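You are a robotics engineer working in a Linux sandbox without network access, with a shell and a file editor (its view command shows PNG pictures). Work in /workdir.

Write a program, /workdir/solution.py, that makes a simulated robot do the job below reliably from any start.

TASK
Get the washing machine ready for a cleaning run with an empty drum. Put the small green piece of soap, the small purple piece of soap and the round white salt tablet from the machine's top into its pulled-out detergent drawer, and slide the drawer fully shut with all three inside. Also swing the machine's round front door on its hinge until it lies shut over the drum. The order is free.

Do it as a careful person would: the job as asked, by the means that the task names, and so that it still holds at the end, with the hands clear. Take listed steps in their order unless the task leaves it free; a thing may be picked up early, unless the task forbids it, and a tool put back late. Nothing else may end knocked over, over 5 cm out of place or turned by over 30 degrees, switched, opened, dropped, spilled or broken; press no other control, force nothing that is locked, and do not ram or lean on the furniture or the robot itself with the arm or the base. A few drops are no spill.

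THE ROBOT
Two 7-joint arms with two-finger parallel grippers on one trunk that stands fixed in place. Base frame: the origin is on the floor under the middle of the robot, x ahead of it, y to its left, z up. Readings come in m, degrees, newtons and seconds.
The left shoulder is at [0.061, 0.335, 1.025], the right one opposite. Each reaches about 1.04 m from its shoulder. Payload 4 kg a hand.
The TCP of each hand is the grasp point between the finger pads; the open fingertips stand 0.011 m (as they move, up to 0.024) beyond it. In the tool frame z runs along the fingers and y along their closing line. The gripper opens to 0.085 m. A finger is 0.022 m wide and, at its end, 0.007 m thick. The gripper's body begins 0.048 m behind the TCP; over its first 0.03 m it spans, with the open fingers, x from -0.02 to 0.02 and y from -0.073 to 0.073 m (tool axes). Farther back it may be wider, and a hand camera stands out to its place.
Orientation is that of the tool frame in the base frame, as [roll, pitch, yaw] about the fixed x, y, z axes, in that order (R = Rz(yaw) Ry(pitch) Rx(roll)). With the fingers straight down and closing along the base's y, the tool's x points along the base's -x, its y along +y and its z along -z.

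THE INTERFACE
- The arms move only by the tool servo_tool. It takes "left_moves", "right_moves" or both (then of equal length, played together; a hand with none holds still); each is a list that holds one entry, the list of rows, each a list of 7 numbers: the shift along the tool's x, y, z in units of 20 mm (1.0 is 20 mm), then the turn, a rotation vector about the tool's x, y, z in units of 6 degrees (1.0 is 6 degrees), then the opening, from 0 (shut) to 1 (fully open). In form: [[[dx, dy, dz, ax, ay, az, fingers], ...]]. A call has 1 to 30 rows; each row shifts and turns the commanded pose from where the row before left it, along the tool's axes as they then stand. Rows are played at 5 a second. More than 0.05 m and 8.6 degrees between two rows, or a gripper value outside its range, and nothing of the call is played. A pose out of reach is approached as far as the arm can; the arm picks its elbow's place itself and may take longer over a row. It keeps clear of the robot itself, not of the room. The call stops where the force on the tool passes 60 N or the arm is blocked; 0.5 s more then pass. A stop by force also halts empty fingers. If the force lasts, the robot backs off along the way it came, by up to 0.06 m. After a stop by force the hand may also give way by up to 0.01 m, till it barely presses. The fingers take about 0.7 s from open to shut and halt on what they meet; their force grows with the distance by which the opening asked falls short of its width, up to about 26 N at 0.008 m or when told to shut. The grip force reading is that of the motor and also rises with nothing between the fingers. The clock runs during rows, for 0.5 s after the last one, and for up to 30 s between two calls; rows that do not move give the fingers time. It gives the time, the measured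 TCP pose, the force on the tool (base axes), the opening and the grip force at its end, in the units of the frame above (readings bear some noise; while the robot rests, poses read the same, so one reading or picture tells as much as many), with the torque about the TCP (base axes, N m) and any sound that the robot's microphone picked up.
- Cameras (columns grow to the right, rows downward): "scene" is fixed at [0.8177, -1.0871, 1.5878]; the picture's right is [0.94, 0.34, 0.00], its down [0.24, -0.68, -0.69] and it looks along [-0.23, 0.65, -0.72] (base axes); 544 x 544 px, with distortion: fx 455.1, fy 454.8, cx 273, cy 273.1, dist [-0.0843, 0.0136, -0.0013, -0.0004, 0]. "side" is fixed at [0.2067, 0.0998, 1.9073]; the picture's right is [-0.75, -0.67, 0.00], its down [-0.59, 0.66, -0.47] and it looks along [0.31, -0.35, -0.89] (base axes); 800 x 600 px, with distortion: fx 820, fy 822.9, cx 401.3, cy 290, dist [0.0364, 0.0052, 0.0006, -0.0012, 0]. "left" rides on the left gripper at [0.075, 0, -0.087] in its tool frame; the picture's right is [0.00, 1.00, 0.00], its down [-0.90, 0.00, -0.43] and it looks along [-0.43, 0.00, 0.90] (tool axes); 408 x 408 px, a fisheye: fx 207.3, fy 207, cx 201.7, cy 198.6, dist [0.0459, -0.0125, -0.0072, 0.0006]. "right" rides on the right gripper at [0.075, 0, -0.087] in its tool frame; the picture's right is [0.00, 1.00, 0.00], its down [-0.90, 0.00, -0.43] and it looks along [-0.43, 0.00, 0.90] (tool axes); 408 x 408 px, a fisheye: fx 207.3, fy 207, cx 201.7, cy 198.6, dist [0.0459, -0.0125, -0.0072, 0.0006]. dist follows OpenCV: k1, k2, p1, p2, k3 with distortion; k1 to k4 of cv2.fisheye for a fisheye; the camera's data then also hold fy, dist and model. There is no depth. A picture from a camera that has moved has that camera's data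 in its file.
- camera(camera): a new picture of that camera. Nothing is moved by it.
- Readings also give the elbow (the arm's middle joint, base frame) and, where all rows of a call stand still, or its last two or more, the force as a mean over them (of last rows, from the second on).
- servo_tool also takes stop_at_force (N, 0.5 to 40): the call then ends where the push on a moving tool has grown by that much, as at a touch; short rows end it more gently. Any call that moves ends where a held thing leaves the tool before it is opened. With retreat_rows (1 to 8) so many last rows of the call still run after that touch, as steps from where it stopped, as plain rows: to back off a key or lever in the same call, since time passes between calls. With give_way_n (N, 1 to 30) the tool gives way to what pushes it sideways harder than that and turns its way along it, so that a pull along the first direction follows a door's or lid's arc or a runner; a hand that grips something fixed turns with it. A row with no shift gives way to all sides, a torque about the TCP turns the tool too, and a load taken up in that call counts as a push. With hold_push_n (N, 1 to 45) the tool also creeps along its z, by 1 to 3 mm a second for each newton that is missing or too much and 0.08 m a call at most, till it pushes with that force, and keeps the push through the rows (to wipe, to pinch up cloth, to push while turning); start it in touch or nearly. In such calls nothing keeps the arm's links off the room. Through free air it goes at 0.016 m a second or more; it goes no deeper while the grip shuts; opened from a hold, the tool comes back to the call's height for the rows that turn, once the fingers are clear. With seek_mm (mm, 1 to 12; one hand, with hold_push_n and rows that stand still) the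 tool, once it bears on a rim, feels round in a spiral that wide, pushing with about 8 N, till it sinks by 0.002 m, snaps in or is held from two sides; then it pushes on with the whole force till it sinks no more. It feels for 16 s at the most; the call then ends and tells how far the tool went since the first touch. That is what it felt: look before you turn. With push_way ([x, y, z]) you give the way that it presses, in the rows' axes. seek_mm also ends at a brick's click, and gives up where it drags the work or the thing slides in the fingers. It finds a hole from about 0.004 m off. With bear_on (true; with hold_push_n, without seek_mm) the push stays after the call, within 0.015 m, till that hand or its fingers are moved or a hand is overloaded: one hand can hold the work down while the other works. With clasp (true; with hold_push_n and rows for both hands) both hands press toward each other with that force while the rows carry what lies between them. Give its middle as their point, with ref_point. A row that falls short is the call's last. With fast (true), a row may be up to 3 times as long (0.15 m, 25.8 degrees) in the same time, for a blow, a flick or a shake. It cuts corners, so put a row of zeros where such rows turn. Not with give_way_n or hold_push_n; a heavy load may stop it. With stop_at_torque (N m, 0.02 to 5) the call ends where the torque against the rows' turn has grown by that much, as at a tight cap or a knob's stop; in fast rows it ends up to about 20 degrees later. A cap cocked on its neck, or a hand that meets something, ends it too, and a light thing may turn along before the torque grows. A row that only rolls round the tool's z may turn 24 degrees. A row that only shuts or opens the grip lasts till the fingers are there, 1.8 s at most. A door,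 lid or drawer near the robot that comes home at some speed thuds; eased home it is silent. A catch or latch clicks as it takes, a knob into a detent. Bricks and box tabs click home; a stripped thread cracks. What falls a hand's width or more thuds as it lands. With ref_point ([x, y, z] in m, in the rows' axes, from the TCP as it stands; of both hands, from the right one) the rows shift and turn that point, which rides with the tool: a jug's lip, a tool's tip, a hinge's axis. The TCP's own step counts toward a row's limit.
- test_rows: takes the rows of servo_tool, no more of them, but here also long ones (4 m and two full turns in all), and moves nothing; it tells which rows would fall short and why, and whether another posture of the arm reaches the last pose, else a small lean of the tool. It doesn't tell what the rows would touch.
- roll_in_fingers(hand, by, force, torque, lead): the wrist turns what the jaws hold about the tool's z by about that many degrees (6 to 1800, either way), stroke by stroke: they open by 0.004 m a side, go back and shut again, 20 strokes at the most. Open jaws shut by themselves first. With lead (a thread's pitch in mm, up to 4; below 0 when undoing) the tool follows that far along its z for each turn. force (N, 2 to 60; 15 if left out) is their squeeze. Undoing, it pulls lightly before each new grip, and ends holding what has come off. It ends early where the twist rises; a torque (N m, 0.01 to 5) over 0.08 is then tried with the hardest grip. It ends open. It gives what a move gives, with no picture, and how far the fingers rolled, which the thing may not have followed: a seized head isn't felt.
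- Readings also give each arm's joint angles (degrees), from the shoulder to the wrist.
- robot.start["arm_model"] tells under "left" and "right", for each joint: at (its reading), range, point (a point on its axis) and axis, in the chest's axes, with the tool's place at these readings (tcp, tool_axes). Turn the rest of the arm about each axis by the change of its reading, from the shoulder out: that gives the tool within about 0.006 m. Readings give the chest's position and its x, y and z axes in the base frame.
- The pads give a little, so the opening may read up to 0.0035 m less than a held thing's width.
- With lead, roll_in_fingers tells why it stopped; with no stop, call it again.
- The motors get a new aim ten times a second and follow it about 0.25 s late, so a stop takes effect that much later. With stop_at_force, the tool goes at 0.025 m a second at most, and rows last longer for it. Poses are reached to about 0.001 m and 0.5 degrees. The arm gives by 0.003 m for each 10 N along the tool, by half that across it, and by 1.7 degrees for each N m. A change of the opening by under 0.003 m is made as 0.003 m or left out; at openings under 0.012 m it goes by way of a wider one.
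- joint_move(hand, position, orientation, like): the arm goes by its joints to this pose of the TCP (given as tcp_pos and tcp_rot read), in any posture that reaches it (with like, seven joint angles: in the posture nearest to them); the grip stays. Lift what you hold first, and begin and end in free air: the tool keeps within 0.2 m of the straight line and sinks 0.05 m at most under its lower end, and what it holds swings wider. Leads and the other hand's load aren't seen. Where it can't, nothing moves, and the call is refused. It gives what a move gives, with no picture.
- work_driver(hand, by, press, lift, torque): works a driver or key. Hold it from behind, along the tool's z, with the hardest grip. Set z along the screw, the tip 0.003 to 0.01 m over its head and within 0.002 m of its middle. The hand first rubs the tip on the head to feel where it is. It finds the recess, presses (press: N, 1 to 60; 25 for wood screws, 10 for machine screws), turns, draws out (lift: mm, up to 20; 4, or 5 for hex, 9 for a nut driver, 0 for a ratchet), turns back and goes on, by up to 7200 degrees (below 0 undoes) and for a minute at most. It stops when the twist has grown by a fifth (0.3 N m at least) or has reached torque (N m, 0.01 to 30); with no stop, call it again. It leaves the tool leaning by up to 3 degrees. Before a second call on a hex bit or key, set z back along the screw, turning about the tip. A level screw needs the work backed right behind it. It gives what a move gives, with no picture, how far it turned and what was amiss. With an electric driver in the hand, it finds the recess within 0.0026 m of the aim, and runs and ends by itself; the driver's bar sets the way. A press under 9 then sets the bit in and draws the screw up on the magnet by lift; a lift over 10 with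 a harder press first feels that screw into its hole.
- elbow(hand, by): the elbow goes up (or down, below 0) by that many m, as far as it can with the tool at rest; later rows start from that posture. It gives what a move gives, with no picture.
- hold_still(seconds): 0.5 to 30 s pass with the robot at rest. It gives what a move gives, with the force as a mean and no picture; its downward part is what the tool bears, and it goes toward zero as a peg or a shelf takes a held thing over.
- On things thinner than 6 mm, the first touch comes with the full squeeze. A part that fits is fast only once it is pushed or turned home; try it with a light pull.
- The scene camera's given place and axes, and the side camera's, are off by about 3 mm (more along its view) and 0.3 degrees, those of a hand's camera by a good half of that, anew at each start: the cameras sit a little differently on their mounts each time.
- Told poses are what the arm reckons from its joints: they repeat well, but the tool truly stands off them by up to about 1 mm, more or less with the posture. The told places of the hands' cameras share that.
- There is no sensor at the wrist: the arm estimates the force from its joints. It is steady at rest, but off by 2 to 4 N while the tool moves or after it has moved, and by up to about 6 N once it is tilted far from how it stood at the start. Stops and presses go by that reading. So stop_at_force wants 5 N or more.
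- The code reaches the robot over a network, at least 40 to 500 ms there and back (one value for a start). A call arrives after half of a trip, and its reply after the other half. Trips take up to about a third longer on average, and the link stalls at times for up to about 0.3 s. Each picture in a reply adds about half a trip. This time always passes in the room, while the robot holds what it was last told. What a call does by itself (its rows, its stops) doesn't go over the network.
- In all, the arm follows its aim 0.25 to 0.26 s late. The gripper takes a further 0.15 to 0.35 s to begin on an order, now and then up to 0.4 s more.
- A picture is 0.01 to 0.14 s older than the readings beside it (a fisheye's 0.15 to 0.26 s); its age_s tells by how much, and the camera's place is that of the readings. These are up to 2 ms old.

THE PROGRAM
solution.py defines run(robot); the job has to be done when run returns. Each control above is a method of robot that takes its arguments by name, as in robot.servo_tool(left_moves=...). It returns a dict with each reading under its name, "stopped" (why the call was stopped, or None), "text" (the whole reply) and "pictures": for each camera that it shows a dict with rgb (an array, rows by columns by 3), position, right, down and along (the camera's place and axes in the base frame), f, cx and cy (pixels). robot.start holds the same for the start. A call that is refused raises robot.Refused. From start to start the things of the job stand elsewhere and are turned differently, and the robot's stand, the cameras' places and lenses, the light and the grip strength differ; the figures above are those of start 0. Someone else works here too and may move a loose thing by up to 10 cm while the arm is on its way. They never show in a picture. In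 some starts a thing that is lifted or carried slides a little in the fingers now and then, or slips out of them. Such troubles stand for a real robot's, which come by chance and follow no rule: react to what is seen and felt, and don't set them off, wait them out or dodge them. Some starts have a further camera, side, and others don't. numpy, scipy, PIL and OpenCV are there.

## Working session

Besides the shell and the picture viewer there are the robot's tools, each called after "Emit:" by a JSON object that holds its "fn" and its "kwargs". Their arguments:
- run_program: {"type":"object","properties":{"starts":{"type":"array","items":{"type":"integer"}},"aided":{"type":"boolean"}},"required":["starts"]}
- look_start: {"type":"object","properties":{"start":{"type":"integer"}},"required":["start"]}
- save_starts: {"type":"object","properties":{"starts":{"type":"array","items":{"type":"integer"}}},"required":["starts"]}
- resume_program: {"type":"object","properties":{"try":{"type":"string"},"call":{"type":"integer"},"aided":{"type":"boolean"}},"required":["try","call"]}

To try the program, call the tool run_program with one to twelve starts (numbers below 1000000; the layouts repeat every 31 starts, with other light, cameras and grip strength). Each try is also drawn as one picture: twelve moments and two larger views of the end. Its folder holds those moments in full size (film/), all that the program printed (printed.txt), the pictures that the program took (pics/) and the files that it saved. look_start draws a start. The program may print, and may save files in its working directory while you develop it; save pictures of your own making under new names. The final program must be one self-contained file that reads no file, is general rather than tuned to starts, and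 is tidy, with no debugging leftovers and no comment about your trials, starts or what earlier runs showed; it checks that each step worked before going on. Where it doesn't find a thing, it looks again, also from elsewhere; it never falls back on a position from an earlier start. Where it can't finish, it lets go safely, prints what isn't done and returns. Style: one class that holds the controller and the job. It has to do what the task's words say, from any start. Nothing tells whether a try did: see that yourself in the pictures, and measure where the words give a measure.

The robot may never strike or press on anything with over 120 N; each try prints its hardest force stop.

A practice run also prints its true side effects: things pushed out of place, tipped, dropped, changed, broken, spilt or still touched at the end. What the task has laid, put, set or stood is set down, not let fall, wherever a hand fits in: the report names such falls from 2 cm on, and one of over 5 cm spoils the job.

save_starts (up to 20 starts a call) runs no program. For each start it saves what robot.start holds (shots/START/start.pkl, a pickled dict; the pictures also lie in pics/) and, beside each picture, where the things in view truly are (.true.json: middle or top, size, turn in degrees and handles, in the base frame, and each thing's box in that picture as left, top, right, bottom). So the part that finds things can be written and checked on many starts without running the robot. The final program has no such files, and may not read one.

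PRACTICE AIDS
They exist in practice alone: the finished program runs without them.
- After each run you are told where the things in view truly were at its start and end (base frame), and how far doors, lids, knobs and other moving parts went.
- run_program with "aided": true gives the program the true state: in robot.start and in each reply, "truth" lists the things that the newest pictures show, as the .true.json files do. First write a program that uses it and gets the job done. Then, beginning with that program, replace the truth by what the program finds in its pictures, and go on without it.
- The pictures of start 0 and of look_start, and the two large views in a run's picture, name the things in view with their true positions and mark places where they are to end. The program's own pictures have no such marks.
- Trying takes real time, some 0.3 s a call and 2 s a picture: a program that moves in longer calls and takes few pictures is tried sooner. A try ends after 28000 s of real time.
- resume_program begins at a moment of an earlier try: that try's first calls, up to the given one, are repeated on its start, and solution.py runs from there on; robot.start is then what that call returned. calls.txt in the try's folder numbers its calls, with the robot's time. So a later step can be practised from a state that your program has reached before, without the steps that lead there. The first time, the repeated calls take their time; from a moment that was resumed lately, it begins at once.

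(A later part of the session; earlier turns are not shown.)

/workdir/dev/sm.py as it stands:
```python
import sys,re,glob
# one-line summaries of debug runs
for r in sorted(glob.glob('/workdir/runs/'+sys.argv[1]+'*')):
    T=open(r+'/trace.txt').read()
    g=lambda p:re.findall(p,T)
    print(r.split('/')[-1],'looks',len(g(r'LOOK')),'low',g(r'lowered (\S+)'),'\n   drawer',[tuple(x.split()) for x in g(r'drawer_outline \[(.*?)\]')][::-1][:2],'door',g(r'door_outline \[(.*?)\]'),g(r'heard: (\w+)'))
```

Emit:
{"fn": "run_program", "kwargs": {"starts": [139,158,99,101,102,110,118,121]}}

```text
start 139: the program ran to its end; ended at 204 s after 107 calls; force stops 0; side effects: none; picture: runs/011_start139/film.png
truly, at the start (base frame, m): salt tablet middle [0.505, -0.155, 0.858], turned 118.0 degrees; detergent drawer top [0.448, -0.339, 0.72], turned -45.0 degrees; soap end middle [0.757, -0.098, 0.857], turned 21.0 degrees; soap end middle [0.75, -0.026, 0.857], turned -87.0 degrees; detergent drawer middle [0.436, -0.352, 0.748], slid to 0.15 (shut 0.0, open 0.16); washing machine door middle [0.412, -0.493, 0.44], turned to 60.0 degrees (shut 0.0, open 150.0); iron plug middle [0.51, 0.197, 0.948], turned -135.0 degrees; washing machine programme dial middle [0.646, -0.467, 0.765], turned to -0.0 degrees (shut 0.0, open 315.0); washing machine temperature button middle [0.721, -0.533, 0.752], slid to -0.0 (shut 0.0, open 0.003); washing machine plug middle [0.579, -0.409, 0.685], turned -149.0 degrees
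truly, at the end (base frame, m): salt tablet middle [0.571, -0.264, 0.728], turned 53.0 degrees; soap end middle [0.507, -0.195, 0.727], turned -45.0 degrees; soap end middle [0.537, -0.226, 0.727], turned -136.0 degrees; detergent drawer middle [0.542, -0.246, 0.748], slid to -0.0 (shut 0.0, open 0.16); washing machine door middle [0.625, -0.421, 0.44], turned to -0.0 degrees (shut 0.0, open 150.0); washing machine programme dial middle [0.646, -0.467, 0.765], turned to -0.0 degrees (shut 0.0, open 315.0); washing machine plug middle [0.579, -0.409, 0.685], turned -149.0 degrees; iron plug middle [0.51, 0.197, 0.948], turned -135.0 degrees; washing machine temperature button middle [0.721, -0.533, 0.752], slid to -0.0 (shut 0.0, open 0.003); washing machine start button middle [0.788, -0.598, 0.742], slid to -0.0 (shut 0.0, open 0.003)
truly, parts that move: detergent drawer slides from 0 (shut) to 160 (open) mm: 150 at the start, -0 to 150.2 on the way, -0 at the end; washing machine door turns from 0 (shut) to 150 (open) degrees: 60 at the start, -0 to 60 on the way, -0 at the end; washing machine programme dial turns from 0 (shut) to 315 (open) degrees: -0 at the start, -0 to -0 on the way, -0 at the end; washing machine temperature button slides from 0 (shut) to 3 (open) mm: -0 at the start, -0 to -0 on the way, -0 at the end; washing machine start button slides from 0 (shut) to 3 (open) mm: -0 at the start, -0 to -0 on the way, -0 at the end; washing machine drum turns from 0 (shut) to 360 (open) degrees: 0 at the start, 0 to 0 on the way, 0 at the end
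load_one: the thing slipped out of the fingers
Done.

start 158: the program ran to its end; ended at 192 s after 99 calls; force stops 0; side effects: none; picture: runs/011_start158/film.png
truly, at the start (base frame, m): salt tablet middle [0.622, -0.028, 0.858], turned 114.0 degrees; detergent drawer top [0.519, -0.269, 0.72], turned -45.0 degrees; soap end middle [0.636, -0.218, 0.857], turned -17.0 degrees; soap end middle [0.931, -0.317, 0.857], turned 99.0 degrees; detergent drawer middle [0.506, -0.281, 0.748], slid to 0.15 (shut 0.0, open 0.16); washing machine door middle [0.483, -0.422, 0.44], turned to 60.0 degrees (shut 0.0, open 150.0); iron plug middle [0.581, 0.268, 0.948], turned -135.0 degrees
truly, at the end (base frame, m): salt tablet middle [0.584, -0.134, 0.728], turned 38.0 degrees; soap end middle [0.652, -0.201, 0.727], turned -46.0 degrees; soap end middle [0.617, -0.169, 0.727], turned 45.0 degrees; detergent drawer middle [0.612, -0.175, 0.748], slid to -0.0 (shut 0.0, open 0.16); washing machine door middle [0.696, -0.35, 0.44], turned to -0.0 degrees (shut 0.0, open 150.0); washing machine programme dial middle [0.717, -0.396, 0.765], turned to -0.0 degrees (shut 0.0, open 315.0); washing machine plug middle [0.65, -0.338, 0.685], turned -149.0 degrees; washing machine temperature button middle [0.792, -0.462, 0.752], slid to -0.0 (shut 0.0, open 0.003); iron plug middle [0.581, 0.268, 0.948], turned -135.0 degrees
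truly, parts that move: detergent drawer slides from 0 (shut) to 160 (open) mm: 150 at the start, -0 to 150 on the way, -0 at the end; washing machine door turns from 0 (shut) to 150 (open) degrees: 60 at the start, -0 to 60 on the way, -0 at the end; washing machine programme dial turns from 0 (shut) to 315 (open) degrees: -0 at the start, -0 to -0 on the way, -0 at the end; washing machine temperature button slides from 0 (shut) to 3 (open) mm: -0 at the start, -0 to -0 on the way, -0 at the end; washing machine start button slides from 0 (shut) to 3 (open) mm: -0 at the start, -0 to -0 on the way, -0 at the end; washing machine drum turns from 0 (shut) to 360 (open) degrees: 0 at the start, 0 to 0 on the way, 0 at the end
Done.

start 99: the program ran to its end; ended at 248 s after 139 calls; force stops 0; side effects: none; picture: runs/011_start99/film.png
truly, at the start (base frame, m): salt tablet middle [0.819, 0.141, 0.858], turned -98.0 degrees; detergent drawer top [0.519, -0.269, 0.72], turned -45.0 degrees; soap end middle [0.89, 0.098, 0.857], turned 63.0 degrees; soap end middle [0.855, 0.03, 0.857], turned 95.0 degrees; detergent drawer middle [0.506, -0.282, 0.748], slid to 0.15 (shut 0.0, open 0.16); washing machine door middle [0.483, -0.422, 0.44], turned to 60.0 degrees (shut 0.0, open 150.0); iron plug middle [0.581, 0.268, 0.948], turned -135.0 degrees
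truly, at the end (base frame, m): salt tablet middle [0.582, -0.134, 0.728], turned 162.0 degrees; soap end middle [0.616, -0.167, 0.727], turned -44.0 degrees; soap end middle [0.651, -0.202, 0.727], turned 45.0 degrees; detergent drawer middle [0.612, -0.175, 0.748], slid to -0.0 (shut 0.0, open 0.16); washing machine door middle [0.696, -0.35, 0.44], turned to -0.0 degrees (shut 0.0, open 150.0); iron plug middle [0.581, 0.268, 0.948], turned -135.0 degrees; washing machine programme dial middle [0.717, -0.396, 0.765], turned to -0.0 degrees (shut 0.0, open 315.0); washing machine plug middle [0.65, -0.338, 0.685], turned -149.0 degrees; washing machine temperature button middle [0.792, -0.462, 0.752], slid to -0.0 (shut 0.0, open 0.003); washing machine start button middle [0.858, -0.528, 0.742], slid to -0.0 (shut 0.0, open 0.003)
truly, parts that move: detergent drawer slides from 0 (shut) to 160 (open) mm: 150 at the start, -0 to 150 on the way, -0 at the end; washing machine door turns from 0 (shut) to 150 (open) degrees: 60 at the start, -0 to 60 on the way, -0 at the end; washing machine programme dial turns from 0 (shut) to 315 (open) degrees: -0 at the start, -0 to -0 on the way, -0 at the end; washing machine temperature button slides from 0 (shut) to 3 (open) mm: -0 at the start, -0 to -0 on the way, -0 at the end; washer tap turns from 0 (shut) to 170 (open) degrees: -0 at the start, -0 to -0 on the way, -0 at the end; washing machine start button slides from 0 (shut) to 3 (open) mm: -0 at the start, -0 to -0 on the way, -0 at the end; washing machine drum turns from 0 (shut) to 360 (open) degrees: 0 at the start, 0 to 0 on the way, 0 at the end
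load_one: the thing slipped out of the fingers
Done.

start 101: the program ran to its end; ended at 245 s after 131 calls; force stops 0; side effects: none; picture: runs/011_start101/film.png
truly, at the start (base frame, m): salt tablet middle [0.722, 0.139, 0.858], turned 72.0 degrees; detergent drawer top [0.448, -0.269, 0.72], turned -45.0 degrees; soap end middle [0.808, -0.014, 0.857], turned -154.0 degrees; soap end middle [0.656, -0.143, 0.857], turned -39.0 degrees; detergent drawer middle [0.436, -0.281, 0.748], slid to 0.15 (shut 0.0, open 0.16); washing machine door middle [0.412, -0.422, 0.44], turned to 60.0 degrees (shut 0.0, open 150.0); iron plug middle [0.51, 0.268, 0.948], turned -135.0 degrees
truly, at the end (base frame, m): salt tablet middle [0.514, -0.139, 0.728], turned -51.0 degrees; soap end middle [0.547, -0.172, 0.727], turned 136.0 degrees; soap end middle [0.581, -0.205, 0.727], turned -44.0 degrees; detergent drawer middle [0.542, -0.175, 0.748], slid to -0.0 (shut 0.0, open 0.16); washing machine door middle [0.625, -0.35, 0.44], turned to -0.0 degrees (shut 0.0, open 150.0); washing machine programme dial middle [0.646, -0.396, 0.765], turned to -0.0 degrees (shut 0.0, open 315.0); iron plug middle [0.51, 0.268, 0.948], turned -135.0 degrees; washing machine plug middle [0.579, -0.338, 0.685], turned -149.0 degrees; washing machine temperature button middle [0.721, -0.462, 0.752], slid to -0.0 (shut 0.0, open 0.003)
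truly, parts that move: detergent drawer slides from 0 (shut) to 160 (open) mm: 150 at the start, -0 to 154.8 on the way, -0 at the end; washing machine door turns from 0 (shut) to 150 (open) degrees: 60 at the start, -0 to 60 on the way, -0 at the end; washing machine programme dial turns from 0 (shut) to 315 (open) degrees: -0 at the start, -0 to -0 on the way, -0 at the end; washing machine temperature button slides from 0 (shut) to 3 (open) mm: -0 at the start, -0 to -0 on the way, -0 at the end; washer tap turns from 0 (shut) to 170 (open) degrees: -0 at the start, -0 to -0 on the way, -0 at the end; washing machine start button slides from 0 (shut) to 3 (open) mm: -0 at the start, -0 to -0 on the way, -0 at the end; washing machine drum turns from 0 (shut) to 360 (open) degrees: 0 at the start, 0 to 0 on the way, 0 at the end
load_one: the thing slipped out of the fingers
Done.

start 102: the program ran to its end; ended at 222 s after 109 calls; force stops 0; side effects: none; picture: runs/011_start102/film.png
truly, at the start (base frame, m): salt tablet middle [0.796, -0.102, 0.858], turned 174.0 degrees; detergent drawer top [0.519, -0.269, 0.72], turned -45.0 degrees; soap end middle [0.701, -0.17, 0.857], turned 33.0 degrees; soap end middle [0.867, -0.235, 0.857], turned 91.0 degrees; detergent drawer middle [0.506, -0.281, 0.748], slid to 0.15 (shut 0.0, open 0.16); washing machine door middle [0.483, -0.422, 0.44], turned to 60.0 degrees (shut 0.0, open 150.0); iron plug middle [0.581, 0.268, 0.948], turned -135.0 degrees
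truly, at the end (base frame, m): salt tablet middle [0.586, -0.14, 0.728], turned 115.0 degrees; soap end middle [0.653, -0.207, 0.727], turned -45.0 degrees; soap end middle [0.623, -0.176, 0.727], turned 45.0 degrees; detergent drawer middle [0.612, -0.175, 0.748], slid to -0.0 (shut 0.0, open 0.16); washing machine door middle [0.696, -0.35, 0.44], turned to -0.0 degrees (shut 0.0, open 150.0); iron plug middle [0.581, 0.268, 0.948], turned -135.0 degrees; washing machine programme dial middle [0.717, -0.396, 0.765], turned to -0.0 degrees (shut 0.0, open 315.0); washing machine plug middle [0.65, -0.338, 0.685], turned -149.0 degrees; washing machine temperature button middle [0.792, -0.462, 0.752], slid to -0.0 (shut 0.0, open 0.003); washing machine start button middle [0.859, -0.527, 0.742], slid to -0.0 (shut 0.0, open 0.003)
truly, parts that move: detergent drawer slides from 0 (shut) to 160 (open) mm: 150 at the start, -0 to 151.8 on the way, -0 at the end; washing machine door turns from 0 (shut) to 150 (open) degrees: 60 at the start, -0 to 60 on the way, -0 at the end; washing machine programme dial turns from 0 (shut) to 315 (open) degrees: -0 at the start, -0 to -0 on the way, -0 at the end; washing machine temperature button slides from 0 (shut) to 3 (open) mm: -0 at the start, -0 to -0 on the way, -0 at the end; washing machine start button slides from 0 (shut) to 3 (open) mm: -0 at the start, -0 to -0 on the way, -0 at the end; washer tap turns from 0 (shut) to 170 (open) degrees: -0 at the start, -0 to -0 on the way, -0 at the end; washing machine drum turns from 0 (shut) to 360 (open) degrees: 0 at the start, 0 to 0 on the way, 0 at the end
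Done.

start 110: the program ran to its end; ended at 184 s after 100 calls; force stops 0; side effects: none; picture: runs/011_start110/film.png
truly, at the start (base frame, m): salt tablet middle [0.72, -0.008, 0.858], turned -127.0 degrees; detergent drawer top [0.519, -0.269, 0.72], turned -45.0 degrees; soap end middle [0.652, -0.076, 0.857], turned 62.0 degrees; soap end middle [0.868, -0.349, 0.857], turned 27.0 degrees; detergent drawer middle [0.506, -0.282, 0.748], slid to 0.15 (shut 0.0, open 0.16); washing machine door middle [0.483, -0.422, 0.44], turned to 60.0 degrees (shut 0.0, open 150.0); iron plug middle [0.581, 0.268, 0.948], turned -135.0 degrees
truly, at the end (base frame, m): salt tablet middle [0.584, -0.137, 0.728], turned 163.0 degrees; soap end middle [0.652, -0.204, 0.727], turned -45.0 degrees; soap end middle [0.619, -0.171, 0.727], turned -45.0 degrees; detergent drawer middle [0.612, -0.175, 0.748], slid to -0.0 (shut 0.0, open 0.16); washing machine door middle [0.696, -0.35, 0.44], turned to -0.0 degrees (shut 0.0, open 150.0); washing machine programme dial middle [0.717, -0.396, 0.765], turned to -0.0 degrees (shut 0.0, open 315.0); iron plug middle [0.581, 0.268, 0.948], turned -135.0 degrees; washing machine plug middle [0.65, -0.338, 0.685], turned -149.0 degrees; washing machine temperature button middle [0.792, -0.462, 0.752], slid to -0.0 (shut 0.0, open 0.003); washing machine start button middle [0.858, -0.528, 0.742], slid to -0.0 (shut 0.0, open 0.003)
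truly, parts that move: detergent drawer slides from 0 (shut) to 160 (open) mm: 150 at the start, -0 to 150 on the way, -0 at the end; washing machine door turns from 0 (shut) to 150 (open) degrees: 60 at the start, -0 to 60 on the way, -0 at the end; washing machine programme dial turns from 0 (shut) to 315 (open) degrees: -0 at the start, -0 to -0 on the way, -0 at the end; washing machine temperature button slides from 0 (shut) to 3 (open) mm: -0 at the start, -0 to -0 on the way, -0 at the end; washing machine start button slides from 0 (shut) to 3 (open) mm: -0 at the start, -0 to -0 on the way, -0 at the end; washing machine drum turns from 0 (shut) to 360 (open) degrees: 0 at the start, 0 to 0 on the way, 0 at the end
Done.

start 118: the program ran to its end; ended at 224 s after 110 calls; force stops 0; side effects: none; picture: runs/011_start118/film.png
truly, at the start (base frame, m): salt tablet middle [0.717, -0.146, 0.858], turned -152.0 degrees; detergent drawer top [0.448, -0.339, 0.72], turned -45.0 degrees; soap end middle [0.858, 0.011, 0.857], turned 106.0 degrees; soap end middle [0.627, -0.252, 0.857], turned -3.0 degrees; detergent drawer middle [0.436, -0.352, 0.748], slid to 0.15 (shut 0.0, open 0.16); washing machine door middle [0.412, -0.493, 0.44], turned to 60.0 degrees (shut 0.0, open 150.0); iron plug middle [0.51, 0.197, 0.948], turned -135.0 degrees
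truly, at the end (base frame, m): salt tablet middle [0.515, -0.209, 0.728], turned 145.0 degrees; soap end middle [0.55, -0.243, 0.727], turned 136.0 degrees; soap end middle [0.582, -0.275, 0.727], turned -44.0 degrees; detergent drawer middle [0.542, -0.246, 0.748], slid to -0.0 (shut 0.0, open 0.16); washing machine door middle [0.625, -0.421, 0.44], turned to -0.0 degrees (shut 0.0, open 150.0); washing machine programme dial middle [0.646, -0.467, 0.765], turned to -0.0 degrees (shut 0.0, open 315.0); washing machine plug middle [0.579, -0.409, 0.685], turned -149.0 degrees; iron plug middle [0.51, 0.197, 0.948], turned -135.0 degrees; washing machine temperature button middle [0.721, -0.533, 0.752], slid to -0.0 (shut 0.0, open 0.003); washing machine start button middle [0.788, -0.598, 0.742], slid to -0.0 (shut 0.0, open 0.003)
truly, parts that move: detergent drawer slides from 0 (shut) to 160 (open) mm: 150 at the start, -0 to 150 on the way, -0 at the end; washing machine door turns from 0 (shut) to 150 (open) degrees: 60 at the start, -0 to 60 on the way, -0 at the end; washing machine programme dial turns from 0 (shut) to 315 (open) degrees: -0 at the start, -0 to -0 on the way, -0 at the end; washing machine temperature button slides from 0 (shut) to 3 (open) mm: -0 at the start, -0 to -0 on the way, -0 at the end; washing machine start button slides from 0 (shut) to 3 (open) mm: -0 at the start, -0 to -0 on the way, -0 at the end; washer tap turns from 0 (shut) to 170 (open) degrees: -0 at the start, -0 to -0 on the way, -0 at the end; washing machine drum turns from 0 (shut) to 360 (open) degrees: 0 at the start, 0 to 0 on the way, 0 at the end
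load_one: the thing slipped out of the fingers
Done.

start 121: the program ran to its end; ended at 192 s after 101 calls; force stops 0; side effects: none; picture: runs/011_start121/film.png
truly, at the start (base frame, m): salt tablet middle [0.66, -0.124, 0.858], turned -53.0 degrees; detergent drawer top [0.484, -0.233, 0.72], turned -45.0 degrees; soap end middle [0.546, -0.142, 0.857], turned -122.0 degrees; soap end middle [0.839, -0.184, 0.857], turned -23.0 degrees; detergent drawer middle [0.471, -0.246, 0.748], slid to 0.15 (shut 0.0, open 0.16); washing machine door middle [0.447, -0.387, 0.44], turned to 60.0 degrees (shut 0.0, open 150.0); iron plug middle [0.546, 0.303, 0.948], turned -135.0 degrees; washing machine programme dial middle [0.681, -0.361, 0.765], turned to -0.0 degrees (shut 0.0, open 315.0); washing machine temperature button middle [0.757, -0.427, 0.752], slid to -0.0 (shut 0.0, open 0.003)
truly, at the end (base frame, m): salt tablet middle [0.546, -0.1, 0.728], turned -120.0 degrees; soap end middle [0.616, -0.169, 0.727], turned 135.0 degrees; soap end middle [0.582, -0.136, 0.727], turned -45.0 degrees; detergent drawer middle [0.577, -0.14, 0.748], slid to -0.0 (shut 0.0, open 0.16); washing machine door middle [0.66, -0.314, 0.44], turned to -0.0 degrees (shut 0.0, open 150.0); washing machine programme dial middle [0.681, -0.361, 0.765], turned to -0.0 degrees (shut 0.0, open 315.0); washing machine plug middle [0.614, -0.303, 0.685], turned -149.0 degrees; iron plug middle [0.546, 0.303, 0.948], turned -135.0 degrees; washing machine temperature button middle [0.757, -0.427, 0.752], slid to -0.0 (shut 0.0, open 0.003); washing machine start button middle [0.823, -0.492, 0.742], slid to -0.0 (shut 0.0, open 0.003)
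truly, parts that move: detergent drawer slides from 0 (shut) to 160 (open) mm: 150 at the start, -0 to 150 on the way, -0 at the end; washing machine door turns from 0 (shut) to 150 (open) degrees: 60 at the start, -0 to 60 on the way, -0 at the end; washing machine programme dial turns from 0 (shut) to 315 (open) degrees: -0 at the start, -0 to -0 on the way, -0 at the end; washing machine temperature button slides from 0 (shut) to 3 (open) mm: -0 at the start, -0 to -0 on the way, -0 at the end; washing machine start button slides from 0 (shut) to 3 (open) mm: -0 at the start, -0 to -0 on the way, -0 at the end; washing machine drum turns from 0 (shut) to 360 (open) degrees: 0 at the start, 0 to 0 on the way, 0 at the end
Done.
```

```bash
cd /workdir/dev; cat mk.sh; wc -l new.py dbg.py; ls ../runs | tail -12; python sm.py 011
```

```text
#!/bin/bash
cd /workdir/dev; if [ "$1" = dbg ]; then cat new.py dbg.py > ../solution.py; else cp new.py ../solution.py; fi; python -m py_compile ../solution.py && rm -rf ../__pycache__
  815 new.py
   29 dbg.py
  844 total
010_start77
010_start84
010_start91
010_start96
011_start101
011_start102
011_start110
011_start118
011_start121
011_start139
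011_start158
011_start99
011_start101 looks 21 low ['0.0024', '0.0013', '0.0003', '-0.0001', '0.0'] 
   drawer [('-0.004', '0.9108'), ('0.15', '1.4714')] door ['61.5     1.5504', '-0.5     1.2879'] ['thud', 'click']
011_start102 looks 17 low ['-0.0004', '0.0', '0.0', '-0.0002', '-0.0004'] 
   drawer [('0.', '1.0738'), ('0.153', '1.6484')] door ['61.5     1.5482', '1.     1.2878'] ['click']
011_start110 looks 16 low ['0.0029', '0.0019', '-0.0001', '0.0032'] 
   drawer [('0.005', '0.918'), ('0.151', '1.6364')] door ['61.5    1.534', '0.5    1.2447'] ['thud', 'click']
011_start118 looks 18 low ['-0.0002', '0.0034', '0.0002'] 
   drawer [('0.004', '0.7572'), ('0.146', '1.2207')] door ['61.5     1.5714', '1.5   1.197'] ['thud', 'click']
011_start121 looks 16 low ['0.0012', '0.0004', '0.0002', '0.0001'] 
   drawer [('0.002', '1.3041'), ('0.153', '1.6702')] door ['60.5    1.591', '0.     1.2929'] ['thud', 'click']
011_start139 looks 18 low ['0.0021', '0.0008', '0.0031'] 
   drawer [('0.005', '0.9128'), ('0.157', '1.0872')] door ['58.5     1.5937', '0.     0.9386'] ['thud', 'click']
011_start158 looks 16 low ['-0.0001', '0.0003', '0.0', '0.0'] 
   drawer [('0.002', '1.4366'), ('0.153', '1.6831')] door ['61.      1.5731', '0.5    1.3185'] ['click']
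011_start99 looks 21 low ['0.0001', '-0.0001', '-0.0005', '0.0032', '-0.0002', '0.003'] 
   drawer [('0.002', '1.3204'), ('0.153', '1.6504')] door ['61.5     1.5667', '1.5    1.1854'] ['click']
```

```bash
cd /workdir/dev; sed -n 1,420p new.py
```

```text
"""Loads a washing machine's detergent drawer, slides it shut and swings the door shut.

Places are given in the machine's frame, which is found in the pictures: its origin is on the floor
under the door's hinge, u runs along the front to the right, w into the machine and z up.
A pose of the right hand is (u, w, z, heading, tilt): the heading is the side that the hand's camera
is on, counted from u, and the tilt swings the fingers from straight down toward that side.
A place of a thing is (u, w, yaw). Lengths are in metres and angles in degrees.
"""

from collections import namedtuple

import cv2
import numpy as np
from scipy import ndimage
from scipy.spatial.transform import Rotation

# The things: length, width, height.
SIZES = {
    "green soap": (0.043, 0.025, 0.014),
    "purple soap": (0.036, 0.030, 0.013),
    "salt tablet": (0.027, 0.027, 0.016),
}
TABLET = "salt tablet"
TABLET_RINGS = (0.0115, 0.014, 0.0175, 0.022, 0.026, 0.034)  # radii: its face, its foot, its shadow and beyond
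HUES = {"green soap": (-0.6, 1.0, -0.4), "purple soap": (0.35, -1.0, 0.65), TABLET: (0.0, -1.0, 1.0)}  # of log RGB

# Scores of a find: worth a closer look; enough where the thing is expected; enough anywhere.
LIKELY, CONFIRMED, SURE = 0.33, 0.42, 0.55

# The machine. Rectangles are given by their lowest and highest (u, w).
TOP = 0.85
TOP_AREA = np.array([[-0.076, 0.022], [0.520, 0.560]])
GROOVE = np.array([[-0.058, 0.062], [0.501, 0.551]])  # the dark line round the lid
FRONT = 0.012
TRAY_FLOOR, TRAY_RIM, TRAY_SIDES, TRAY_FRONT = 0.72, 0.782, (-0.041, 0.125), 0.022
PANEL_TOP, PANEL_SIDES, PANEL_FACE, PANEL_BACK = 0.806, (-0.052, 0.135), 0.006, 0.021
LIP_TOP, LIP_SIDES, LIP_FRONT = 0.733, (-0.015, 0.100), -0.013
DOOR_MIDDLE, DOOR_HEIGHT, DOOR_FACE = 0.222, 0.44, 0.02
DOOR_CIRCLES = ((0.218, 0.015), (0.218, -0.008), (0.148, 0.02))  # radius, offset from the hinge's plane

# What stands round the top, as boxes: side wall, back wall, tap, bottles.
SURROUNDINGS = np.array([
    [[-0.25, 0.25, 0.0], [-0.122, 1.0, 2.0]],
    [[-0.20, 0.66, 0.0], [1.0, 1.0, 2.0]],
    [[0.22, 0.54, 0.0], [0.40, 0.70, 1.15]],
    [[0.56, 0.08, 0.0], [0.80, 0.70, 1.15]],
])

# The robot.
SHOULDER = np.array([0.061, -0.335, 1.025])  # the right one, base frame
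HAND_LENGTH, MAX_STRETCH = 0.31, 0.728  # wrist to TCP; shoulder to wrist
FULL_GAP, PAD_HALF_WIDTH = 0.085, 0.011
CARRY_HEIGHT, UPRIGHT_TILT = 0.03, 10

# Poses to look from, and the joint angles to have there. In front of the machine the elbow is
# swung toward the machine, away from the wall and the pipe opposite.
HOME, HOME_JOINTS = (0.12, 0.0, 1.10, 55, 25), (20, 10, 25, 92, -10, 55, 15)
FRONT_VIEW, FRONT_JOINTS = (0.17, -0.22, 0.90, -100, 0), (15, 42, 62, 110, -50, 60, -78)
DRAWER_VIEWS = ((0.0, -0.07, 0.93, 0, 15), (0.03, -0.12, 0.92, 25, 25))
TOP_VIEWS = (HOME, (0.10, 0.26, 1.04, 80, 40), (0.30, 0.17, 1.04, 50, 40), (0.03, 0.03, 1.02, 55, 15),
             (0.32, 0.0, 1.04, 35, 25))

# How a thing is held: the TCP's height over its underside, the hand's tilt, its yaw from the heading.
Grip = namedtuple("Grip", "height tilt yaw")


class WashingMachineJob:
    """The controller, the picture processing and the job."""

    def __init__(self, robot):
        self.robot = robot
        self.state = robot.start
        self.opening = FULL_GAP
        self.origin, self.axes = None, None
        self.drawer_out = None
        self.cord = np.zeros((0, 4))
        self.on_top, self.in_drawer = {}, {}
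        self.ruled_out = {name: [] for name in SIZES}
        self.held = None

    # ---------------------------------------------------------------- geometry

    @staticmethod
    def turn(angle):
        return Rotation.from_euler("z", angle, degrees=True).as_matrix()

    @staticmethod
    def attitude(heading, tilt):
        return Rotation.from_euler("ZY", [heading, -tilt], degrees=True).as_matrix() * [1, -1, -1]

    @staticmethod
    def fingertip(gap):
        """How far the fingertips stand beyond the TCP at this opening."""
        return np.sqrt(0.0575**2 - (gap / 2 - 0.0055) ** 2) - 0.033

    def to_base(self, points):
        return self.origin + np.asarray(points) @ self.axes.T

    def to_machine(self, points):
        return (np.asarray(points) - self.origin) @ self.axes

    def tool_frame(self, pose):
        return self.to_base(pose[:3]), self.axes @ self.attitude(*pose[3:])

    # ---------------------------------------------------------------- controller

    def tool(self, hand="right"):
        axes = Rotation.from_euler("xyz", self.state[hand + "_tcp_rot"], degrees=True).as_matrix()
        return np.array(self.state[hand + "_tcp_pos"]), axes

    def pose(self):
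        position, axes = self.tool()
        axes = self.axes.T @ axes
        heading = np.arctan2(axes[0, 1], -axes[1, 1])
        tilt = np.arctan2(axes[2, 0], -axes[2, 2])
        return np.array([*self.to_machine(position), *np.degrees([heading, tilt])])

    def gap(self):
        return self.state["right_finger_gap"]

    def play(self, frames, hand="right", **options):
        """Leads the tool through frames (position, axes; base frame). False if it was stopped."""
        for first in range(0, len(frames), 30):
            position, axes = self.tool(hand)
            rows = []
            for next_position, next_axes in frames[first:first + 30]:
                shift = axes.T @ (next_position - position) / 0.02
                turn = Rotation.from_matrix(axes.T @ next_axes).as_rotvec(degrees=True) / 6
                rows.append([*shift.tolist(), *turn.tolist(), float(self.opening / FULL_GAP)])
                position, axes = next_position, next_axes
            self.state = self.robot.servo_tool(**{hand + "_moves": [rows]}, **options)
            if self.state["stopped"]:
                return False
        return True

    def move(self, *poses, step=0.03, **options):
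        """Moves the right hand through the poses in straight lines. False if it was stopped."""
        frames, last = [], self.pose()
        for pose in np.array(poses, float):
            change = pose - last
            count = max(1, np.linalg.norm(change[:3]) / step, np.linalg.norm(change[3:]) / 7.5)
            frames += [self.tool_frame(p) for p in np.linspace(last, pose, int(np.ceil(count)) + 1)[1:]]
            last = pose
        return self.play(frames, **options)

    def go(self, *poses):
        """A move through free air, which has to arrive."""
        if not self.move(*poses):
            raise RuntimeError(f"a move was stopped: {self.state['stopped']}")
        if np.linalg.norm(self.pose()[:3] - poses[-1][:3]) > 0.015:
            raise RuntimeError("the hand fell short of its goal")

    def ease_down(self, pose):
        """A slow move to a pose beside something, which gives up at the first touch."""
        if not self.move(pose, step=0.005, stop_at_force=8):
            raise RuntimeError("the hand touched something on its way down")

    def set_fingers(self, gap):
        self.opening = gap
        self.state = self.robot.servo_tool(right_moves=[[[0, 0, 0, 0, 0, 0, float(gap / FULL_GAP)]]])

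    def take_posture(self, pose, joints):
        """Goes to a pose in free air and brings the arm there into the posture nearest to joints."""
        self.go(pose)
        if np.abs(np.subtract(self.state["right_joint angles"], joints)).max() > 20:
            position, axes = self.tool_frame(pose)
            orientation = Rotation.from_matrix(axes).as_euler("xyz", degrees=True)
            self.state = self.robot.joint_move(hand="right", position=position.tolist(),
                                               orientation=orientation.tolist(), like=list(joints))
            if self.state["stopped"]:
                raise RuntimeError(f"a change of posture was stopped: {self.state['stopped']}")

    def park_left_arm(self):
        """Draws the left hand back and to its own side if it is in the right arm's way."""
        position, axes = self.tool("left")
        if position[1] < 0.25:
            back, aside = np.array([0.29, position[1], 1.13]), np.array([0.29, 0.30, 1.13])
            path = np.vstack([np.linspace(position, back, 12)[1:], np.linspace(back, aside, 15)[1:]])
            if not self.play([(point, axes) for point in path], "left"):
                raise RuntimeError(f"the left arm was stopped: {self.state['stopped']}")

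    # ---------------------------------------------------------------- pictures

    @staticmethod
    def pixels(picture, points):
        """Where points of the base frame lie in a picture; far outside it if they are out of view."""
        rays = points - picture["position"]
        x, y, z = (rays @ picture[axis] for axis in ("right", "down", "along"))
        k = picture["dist"]
        if picture["model"] == "fisheye":
            radius = np.hypot(x, y) + 1e-12
            angle = np.arctan2(radius, z)
            scale = angle * np.polyval([*k[::-1], 1], np.minimum(angle, 1.2) ** 2) / radius
            x, y = x * scale, y * scale
        else:
            x, y = x / np.maximum(z, 1e-3), y / np.maximum(z, 1e-3)
            r2 = np.minimum(x * x + y * y, 2.0)
            scale = np.polyval([k[4], k[1], k[0], 1], r2)
            x, y = (x * scale + 2 * k[2] * x * y + k[3] * (r2 + 2 * x * x),
                    y * scale + 2 * k[3] * x * y + k[2] * (r2 + 2 * y * y))
        spots = np.stack([x * picture["f"] + picture["cx"], y * picture["fy"] + picture["cy"]], -1)
        return spots.clip(-1e4, 1e4).astype(np.float32)

    def hand_silhouette(self, picture):
        """The pixels of the right hand's picture that the gripper itself may cover."""
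        half, tip = self.gap() / 2, self.fingertip(self.gap())
        pad = [(0.011, half + y, tip - z) for y in (0, 0.008) for z in (0, 0.04)]
        linkage = [(0.014, half + 0.008, tip - 0.025), (0.015, half + 0.033, tip - 0.055),
                   (0.015, 0.078, -0.075), (0.02, 0.05, -0.1), (0.02, 0.005, -0.1), (0.02, half, tip - 0.045)]
        body = [(0.02, 0, -0.052), (0.02, 0.02, -0.052), (0.038, 0.04, -0.09), (0.038, 0, -0.09)]
        position, axes = self.tool()
        mask = np.zeros(picture["rgb"].shape[:2], np.uint8)
        for part in (pad, linkage, body):
            for side in (1, -1):
                corners = np.vstack([np.multiply(part, [face, side, 1]) for face in (1, -1)])
                points = np.linspace(corners[:, None], corners[None], 6).reshape(-1, 3)
                outline = self.pixels(picture, position + points @ axes.T).round().astype(np.int32)
                cv2.fillConvexPoly(mask, cv2.convexHull(outline), 1)
        return mask > 0

    def prepare(self, picture, camera):
        """Adds the logarithm of the colours, and which pixels show the room, to a picture."""
        picture = dict(picture, log=np.log(picture["rgb"].astype(np.float32) + 8))
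        rows, columns = np.indices(picture["rgb"].shape[:2])
        valid = np.ones(rows.shape, bool)
        if camera == "right":
            valid = np.hypot(columns - picture["cx"], rows - picture["cy"]) < 1.13 * picture["f"]
            valid &= ~self.hand_silhouette(picture)
        return dict(picture, valid=valid.astype(np.float32))

    def look(self):
        self.state = self.robot.hold_still(seconds=0.5)
        return self.prepare(self.robot.camera(camera="right")["pictures"]["right"], "right")

    @staticmethod
    def sample(image, spots):
        return cv2.remap(image, spots[..., 0], spots[..., 1], cv2.INTER_LINEAR)

    def overhead(self, picture, area, height, cell):
        """A level rectangle as seen in a picture: log colours, validity and (u, w) of its cells."""
        grid = np.dstack(np.meshgrid(*(np.arange(low, high, cell) for low, high in np.transpose(area))))
        spots = self.pixels(picture, self.to_base(np.dstack([grid, np.full(grid.shape[:2], height)])))
        return self.sample(picture["log"], spots), self.sample(picture["valid"], spots) > 0.99, grid

    @staticmethod
    def widen(area, margin):
        return np.asarray(area) + [[-margin], [margin]]

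    # ---------------------------------------------------------------- finding the machine

    def groove_evidence(self, picture, area, cell):
        """How much each cell looks like a thin dark line along u, and along w."""
        colours, valid, _ = self.overhead(picture, area, TOP, cell)
        reach = round(0.009 / cell)
        valid = ndimage.minimum_filter(valid, 2 * reach + 1)
        maps = []
        for across in (0, 1):
            grey = ndimage.gaussian_filter(colours.mean(2), np.roll([0.5, 0.012 / cell], across))
            before, after = np.roll(grey, reach, across), np.roll(grey, -reach, across)
            depth = (np.minimum(before, after) - grey - abs(before - after) / 2).clip(0)
            maps.append(depth / (depth + 0.03) * valid)
        return np.array(maps)

    def fit_groove(self, pictures, origin, yaws, reach, cell):
        """Lays the machine's frame where the groove shows best. Gives the share seen of its sides."""
        length, depth = np.round((GROOVE[1] - GROOVE[0]) / cell).astype(int)
        fits = []
        for yaw in yaws:
            self.origin, self.axes = origin, self.turn(yaw)
            along_u, along_w = sum(self.groove_evidence(p, self.widen(GROOVE, reach), cell) for p in pictures)
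            along_u = ndimage.gaussian_filter1d(along_u, 1, 0).cumsum(1)
            along_w = ndimage.gaussian_filter1d(along_w, 1, 1).cumsum(0)
            rows = (along_u[:, length:] - along_u[:, :-length]) / length
            columns = (along_w[depth:] - along_w[:-depth]) / depth
            sides = np.array([rows[:-depth], rows[depth:], columns[:, :-length], columns[:, length:]])
            score = np.sqrt(sides.clip(0)).sum(0)
            j, i = np.unravel_index(score.argmax(), score.shape)
            fits.append((score[j, i], self.to_base([i * cell - reach, j * cell - reach, 0]), self.axes,
                         sides[:, j, i]))
        _, self.origin, self.axes, shares = max(fits, key=lambda fit: fit[0])
        return shares

    def locate_machine(self, first_pictures):
        """Searches the space before the right arm for the machine, then measures it from close by."""
        self.fit_groove(first_pictures, SHOULDER * [1, 1, 0] + [0.45, 0.11, 0], np.arange(-65, -24, 2), 0.21, 0.003)
        self.take_posture(HOME, HOME_JOINTS)
        pictures = []
        for view in (HOME, *TOP_VIEWS[-2:]):
            self.go(view)
            pictures.append(self.look())
            for reach, turns, cell in ((0.09, np.arange(-4, 5), 0.003), (0.024, np.arange(-1, 1.1, 0.25), 0.001)):
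                yaw = np.degrees(np.arctan2(self.axes[1, 0], self.axes[0, 0]))
                shares = self.fit_groove(pictures, self.origin, yaw + turns, reach, cell)
            if np.sort(shares)[1] > 0.12:
                return
        raise RuntimeError("the washing machine was not found")

    def best_outline(self, picture, outline, values):
        """The value for which outline(value), the edges of a pale part, fits a picture best; and how well."""
        grey = picture["log"].mean(2)
        slope = np.dstack([ndimage.gaussian_filter(grey, 1.3, order) for order in ((0, 1), (1, 0))])
        slope *= (picture["valid"] / np.sqrt((slope**2).sum(2) + 0.01**2))[..., None]
        scores = []
        for value in values:
            edges = self.pixels(picture, self.to_base(outline(value)))
            ways, slopes = np.gradient(edges, axis=1), self.sample(slope, edges)
            along = (slopes * ways).sum(2) / (np.linalg.norm(ways, axis=2) + 1e-6)
            alignment = ((slopes**2).sum(2) - 2 * along**2).mean()
            hull = cv2.convexHull(edges.reshape(-1, 2))[:, 0]
            sides = np.roll(hull, -1, 0) - hull
            slopes = self.sample(slope, np.linspace(hull, hull + sides, 8, endpoint=False, dtype=np.float32)).mean(0)
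            paler_inside = (sides[:, 0] * slopes[:, 1] - sides[:, 1] * slopes[:, 0]).sum()
            scores.append(alignment + paler_inside / (np.linalg.norm(sides, axis=1).sum() + 1e-6))
        return values[np.argmax(scores)], max(scores)

    @staticmethod
    def drawer_outline(out):
        edges = [[(u, w - out, z) for u in sides] for sides, w, z in (
            (PANEL_SIDES, PANEL_FACE, PANEL_TOP), (PANEL_SIDES, PANEL_BACK, PANEL_TOP), (LIP_SIDES, LIP_FRONT, LIP_TOP))]
        edges += [[(u, w - out, PANEL_TOP) for w in (PANEL_FACE, PANEL_BACK)] for u in PANEL_SIDES]
        return [np.linspace(*edge, 24) for edge in edges]

    @staticmethod
    def door_axes(angle):
        """The door's direction from its hinge, and the normal of its outer face."""
        cos, sin = np.cos(np.radians(angle)), np.sin(np.radians(angle))
        return np.array([cos, -sin, 0]), np.array([-sin, -cos, 0])

    def door_outline(self, angle):
        along, outward = self.door_axes(angle)
        around = np.linspace(0, 2 * np.pi, 72)[:, None]
        circle = np.cos(around) * along + np.sin(around) * [0, 0, 1]
        middle = DOOR_MIDDLE * along + [0, 0, DOOR_HEIGHT]
        return [middle + offset * outward + radius * circle for radius, offset in DOOR_CIRCLES]

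    # ---------------------------------------------------------------- finding the things

    @staticmethod
    def tint(colours, valid, weights, blur):
        """How much more of a hue each cell has than what lies round it."""
        hue = colours @ np.float32(weights)
        hue = ndimage.gaussian_filter((hue - np.median(hue[valid])) * valid, blur)
        return (hue - cv2.resize(ndimage.median_filter(hue[::6, ::6], 17), hue.shape[::-1])) * valid

    def admissible(self, name, points, area):
        """Which points lie in the area, and not where the thing has been looked for in vain."""
        inside = np.all((points > area[0]) & (points < area[1]), axis=-1)
        for place in self.ruled_out[name]:
            inside &= np.linalg.norm(points - place, axis=-1) > 0.015
        return inside

    def find_soap(self, picture, name, area, level):
        """Fits the soap's silhouette to the patch of its colour. Gives a score and the place."""
        length, width, height = SIZES[name]
        cell = 0.001
        colours, valid, grid = self.overhead(picture, self.widen(area, 0.04), level, cell)
        if valid.mean() < 0.05:
            return 0.0, None
        hue = self.tint(colours, valid, HUES[name], 1.2)
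        labels, _ = ndimage.label(hue > 0.07)
        camera = self.to_machine(picture["position"])
        magnified = (camera[2] - level) / (camera[2] - level - 0.8 * height)
        angles = np.radians(np.arange(0, 360, 10))
        ways = np.stack([np.cos(angles), np.sin(angles)], 1)
        skews = angles - np.radians(np.arange(0, 180, 2))[:, None]
        extents = (length / 2 - 0.005) * abs(np.cos(skews)) + (width / 2 - 0.005) * abs(np.sin(skews)) + 0.003
        best = 0.0, None
        for label, box in enumerate(ndimage.find_objects(labels), 1):
            patch = labels[box] == label
            if not 0.3 < patch.sum() * cell**2 / (length * width) < 3.5:
                continue
            strength = np.percentile(hue[box][patch], 75)
            patch = ndimage.binary_opening(patch & (hue[box] > 0.55 * strength), iterations=2)
            if strength < 0.10 or not patch.any():
                continue
            points = grid[box][patch]
            middle = camera[:2] + (points.mean(0) - camera[:2]) * 2 / (1 + magnified)
            upper = magnified * extents + (magnified - 1) * ways @ (middle - camera[:2])
            misfit = ((points - middle) @ ways.T).max(0) - np.maximum(extents, upper)
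            shifts = misfit @ ways * 2 / len(ways)
            misfit -= shifts @ ways.T
            errors = misfit.std(1) + abs(misfit.mean(1)) / 3
            index = errors.argmin()
            middle = middle + shifts[index]
            score = 1 - errors[index] / 0.006
            if score > best[0] and self.admissible(name, middle, area):
                best = score, np.array([*middle, 2.0 * index])
        return best

    def find_tablet(self, picture, area, level):
        """Looks for a cool white disc with a shadow on one side or more. Gives a score and the place."""
        cell, level = 0.0015, level + SIZES[TABLET][2]
        colours, valid, grid = self.overhead(picture, self.widen(area, 0.036), level, cell)
        if valid.mean() < 0.05:
            return 0.0, None
        grey = ndimage.gaussian_filter(colours.mean(2), 1.5)
        slope = np.dstack([ndimage.gaussian_filter(colours.mean(2), 1, order) for order in ((0, 1), (1, 0))])
        slope *= (ndimage.minimum_filter(valid, 3) / np.sqrt((slope**2).sum(2) + 0.008**2))[..., None]
        cells = np.dstack(np.indices(grey.shape, np.float32)[::-1])
        rims, shadows = [], []
        for angle in np.radians(np.arange(0, 360, 22.5)):
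            way = np.float32([np.cos(angle), np.sin(angle)])
            face, foot, near, middle, far, beyond = (cells + way * (radius / cell) for radius in TABLET_RINGS)
            rise = slope @ way
            edge = rise**2 - (slope @ np.float32([-way[1], way[0]])) ** 2
            rims.append(self.sample(edge - 0.3 * rise * abs(rise), face) - 0.3 * self.sample(edge, foot))
            depth = (np.minimum(grey, self.sample(grey, beyond)) - self.sample(grey, near)) / 0.08
            fading = sum(self.sample(rise, ring) for ring in (near, middle, far)) / 3
            shadows.append(np.tanh(depth) * self.sample(np.float32(valid), beyond) + fading)
        rim = np.mean(rims, 0) + np.sort(rims, 0)[:8].mean(0)
        shadow = ndimage.uniform_filter1d(shadows, 8, 0, mode="wrap").max(0)
        whiteness = np.tanh(self.tint(colours, valid, HUES[TABLET], 3) / 0.025)
        score = 0.4 * rim + 0.45 * shadow + 0.12 * whiteness - 0.45
        camera = self.to_machine(picture["position"])
        score *= self.admissible(TABLET, grid, area) & ndimage.minimum_filter(valid, 11)
        score *= abs(self.tint(colours, valid, HUES["green soap"], 2)) < 0.09
        score *= np.linalg.norm(grid - camera[:2], axis=2) < 1.4 * (camera[2] - level)
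        peak = np.unravel_index(ndimage.gaussian_filter(score, 0.7).argmax(), score.shape)
        return score[peak], np.array([*grid[peak], 0.0])
```

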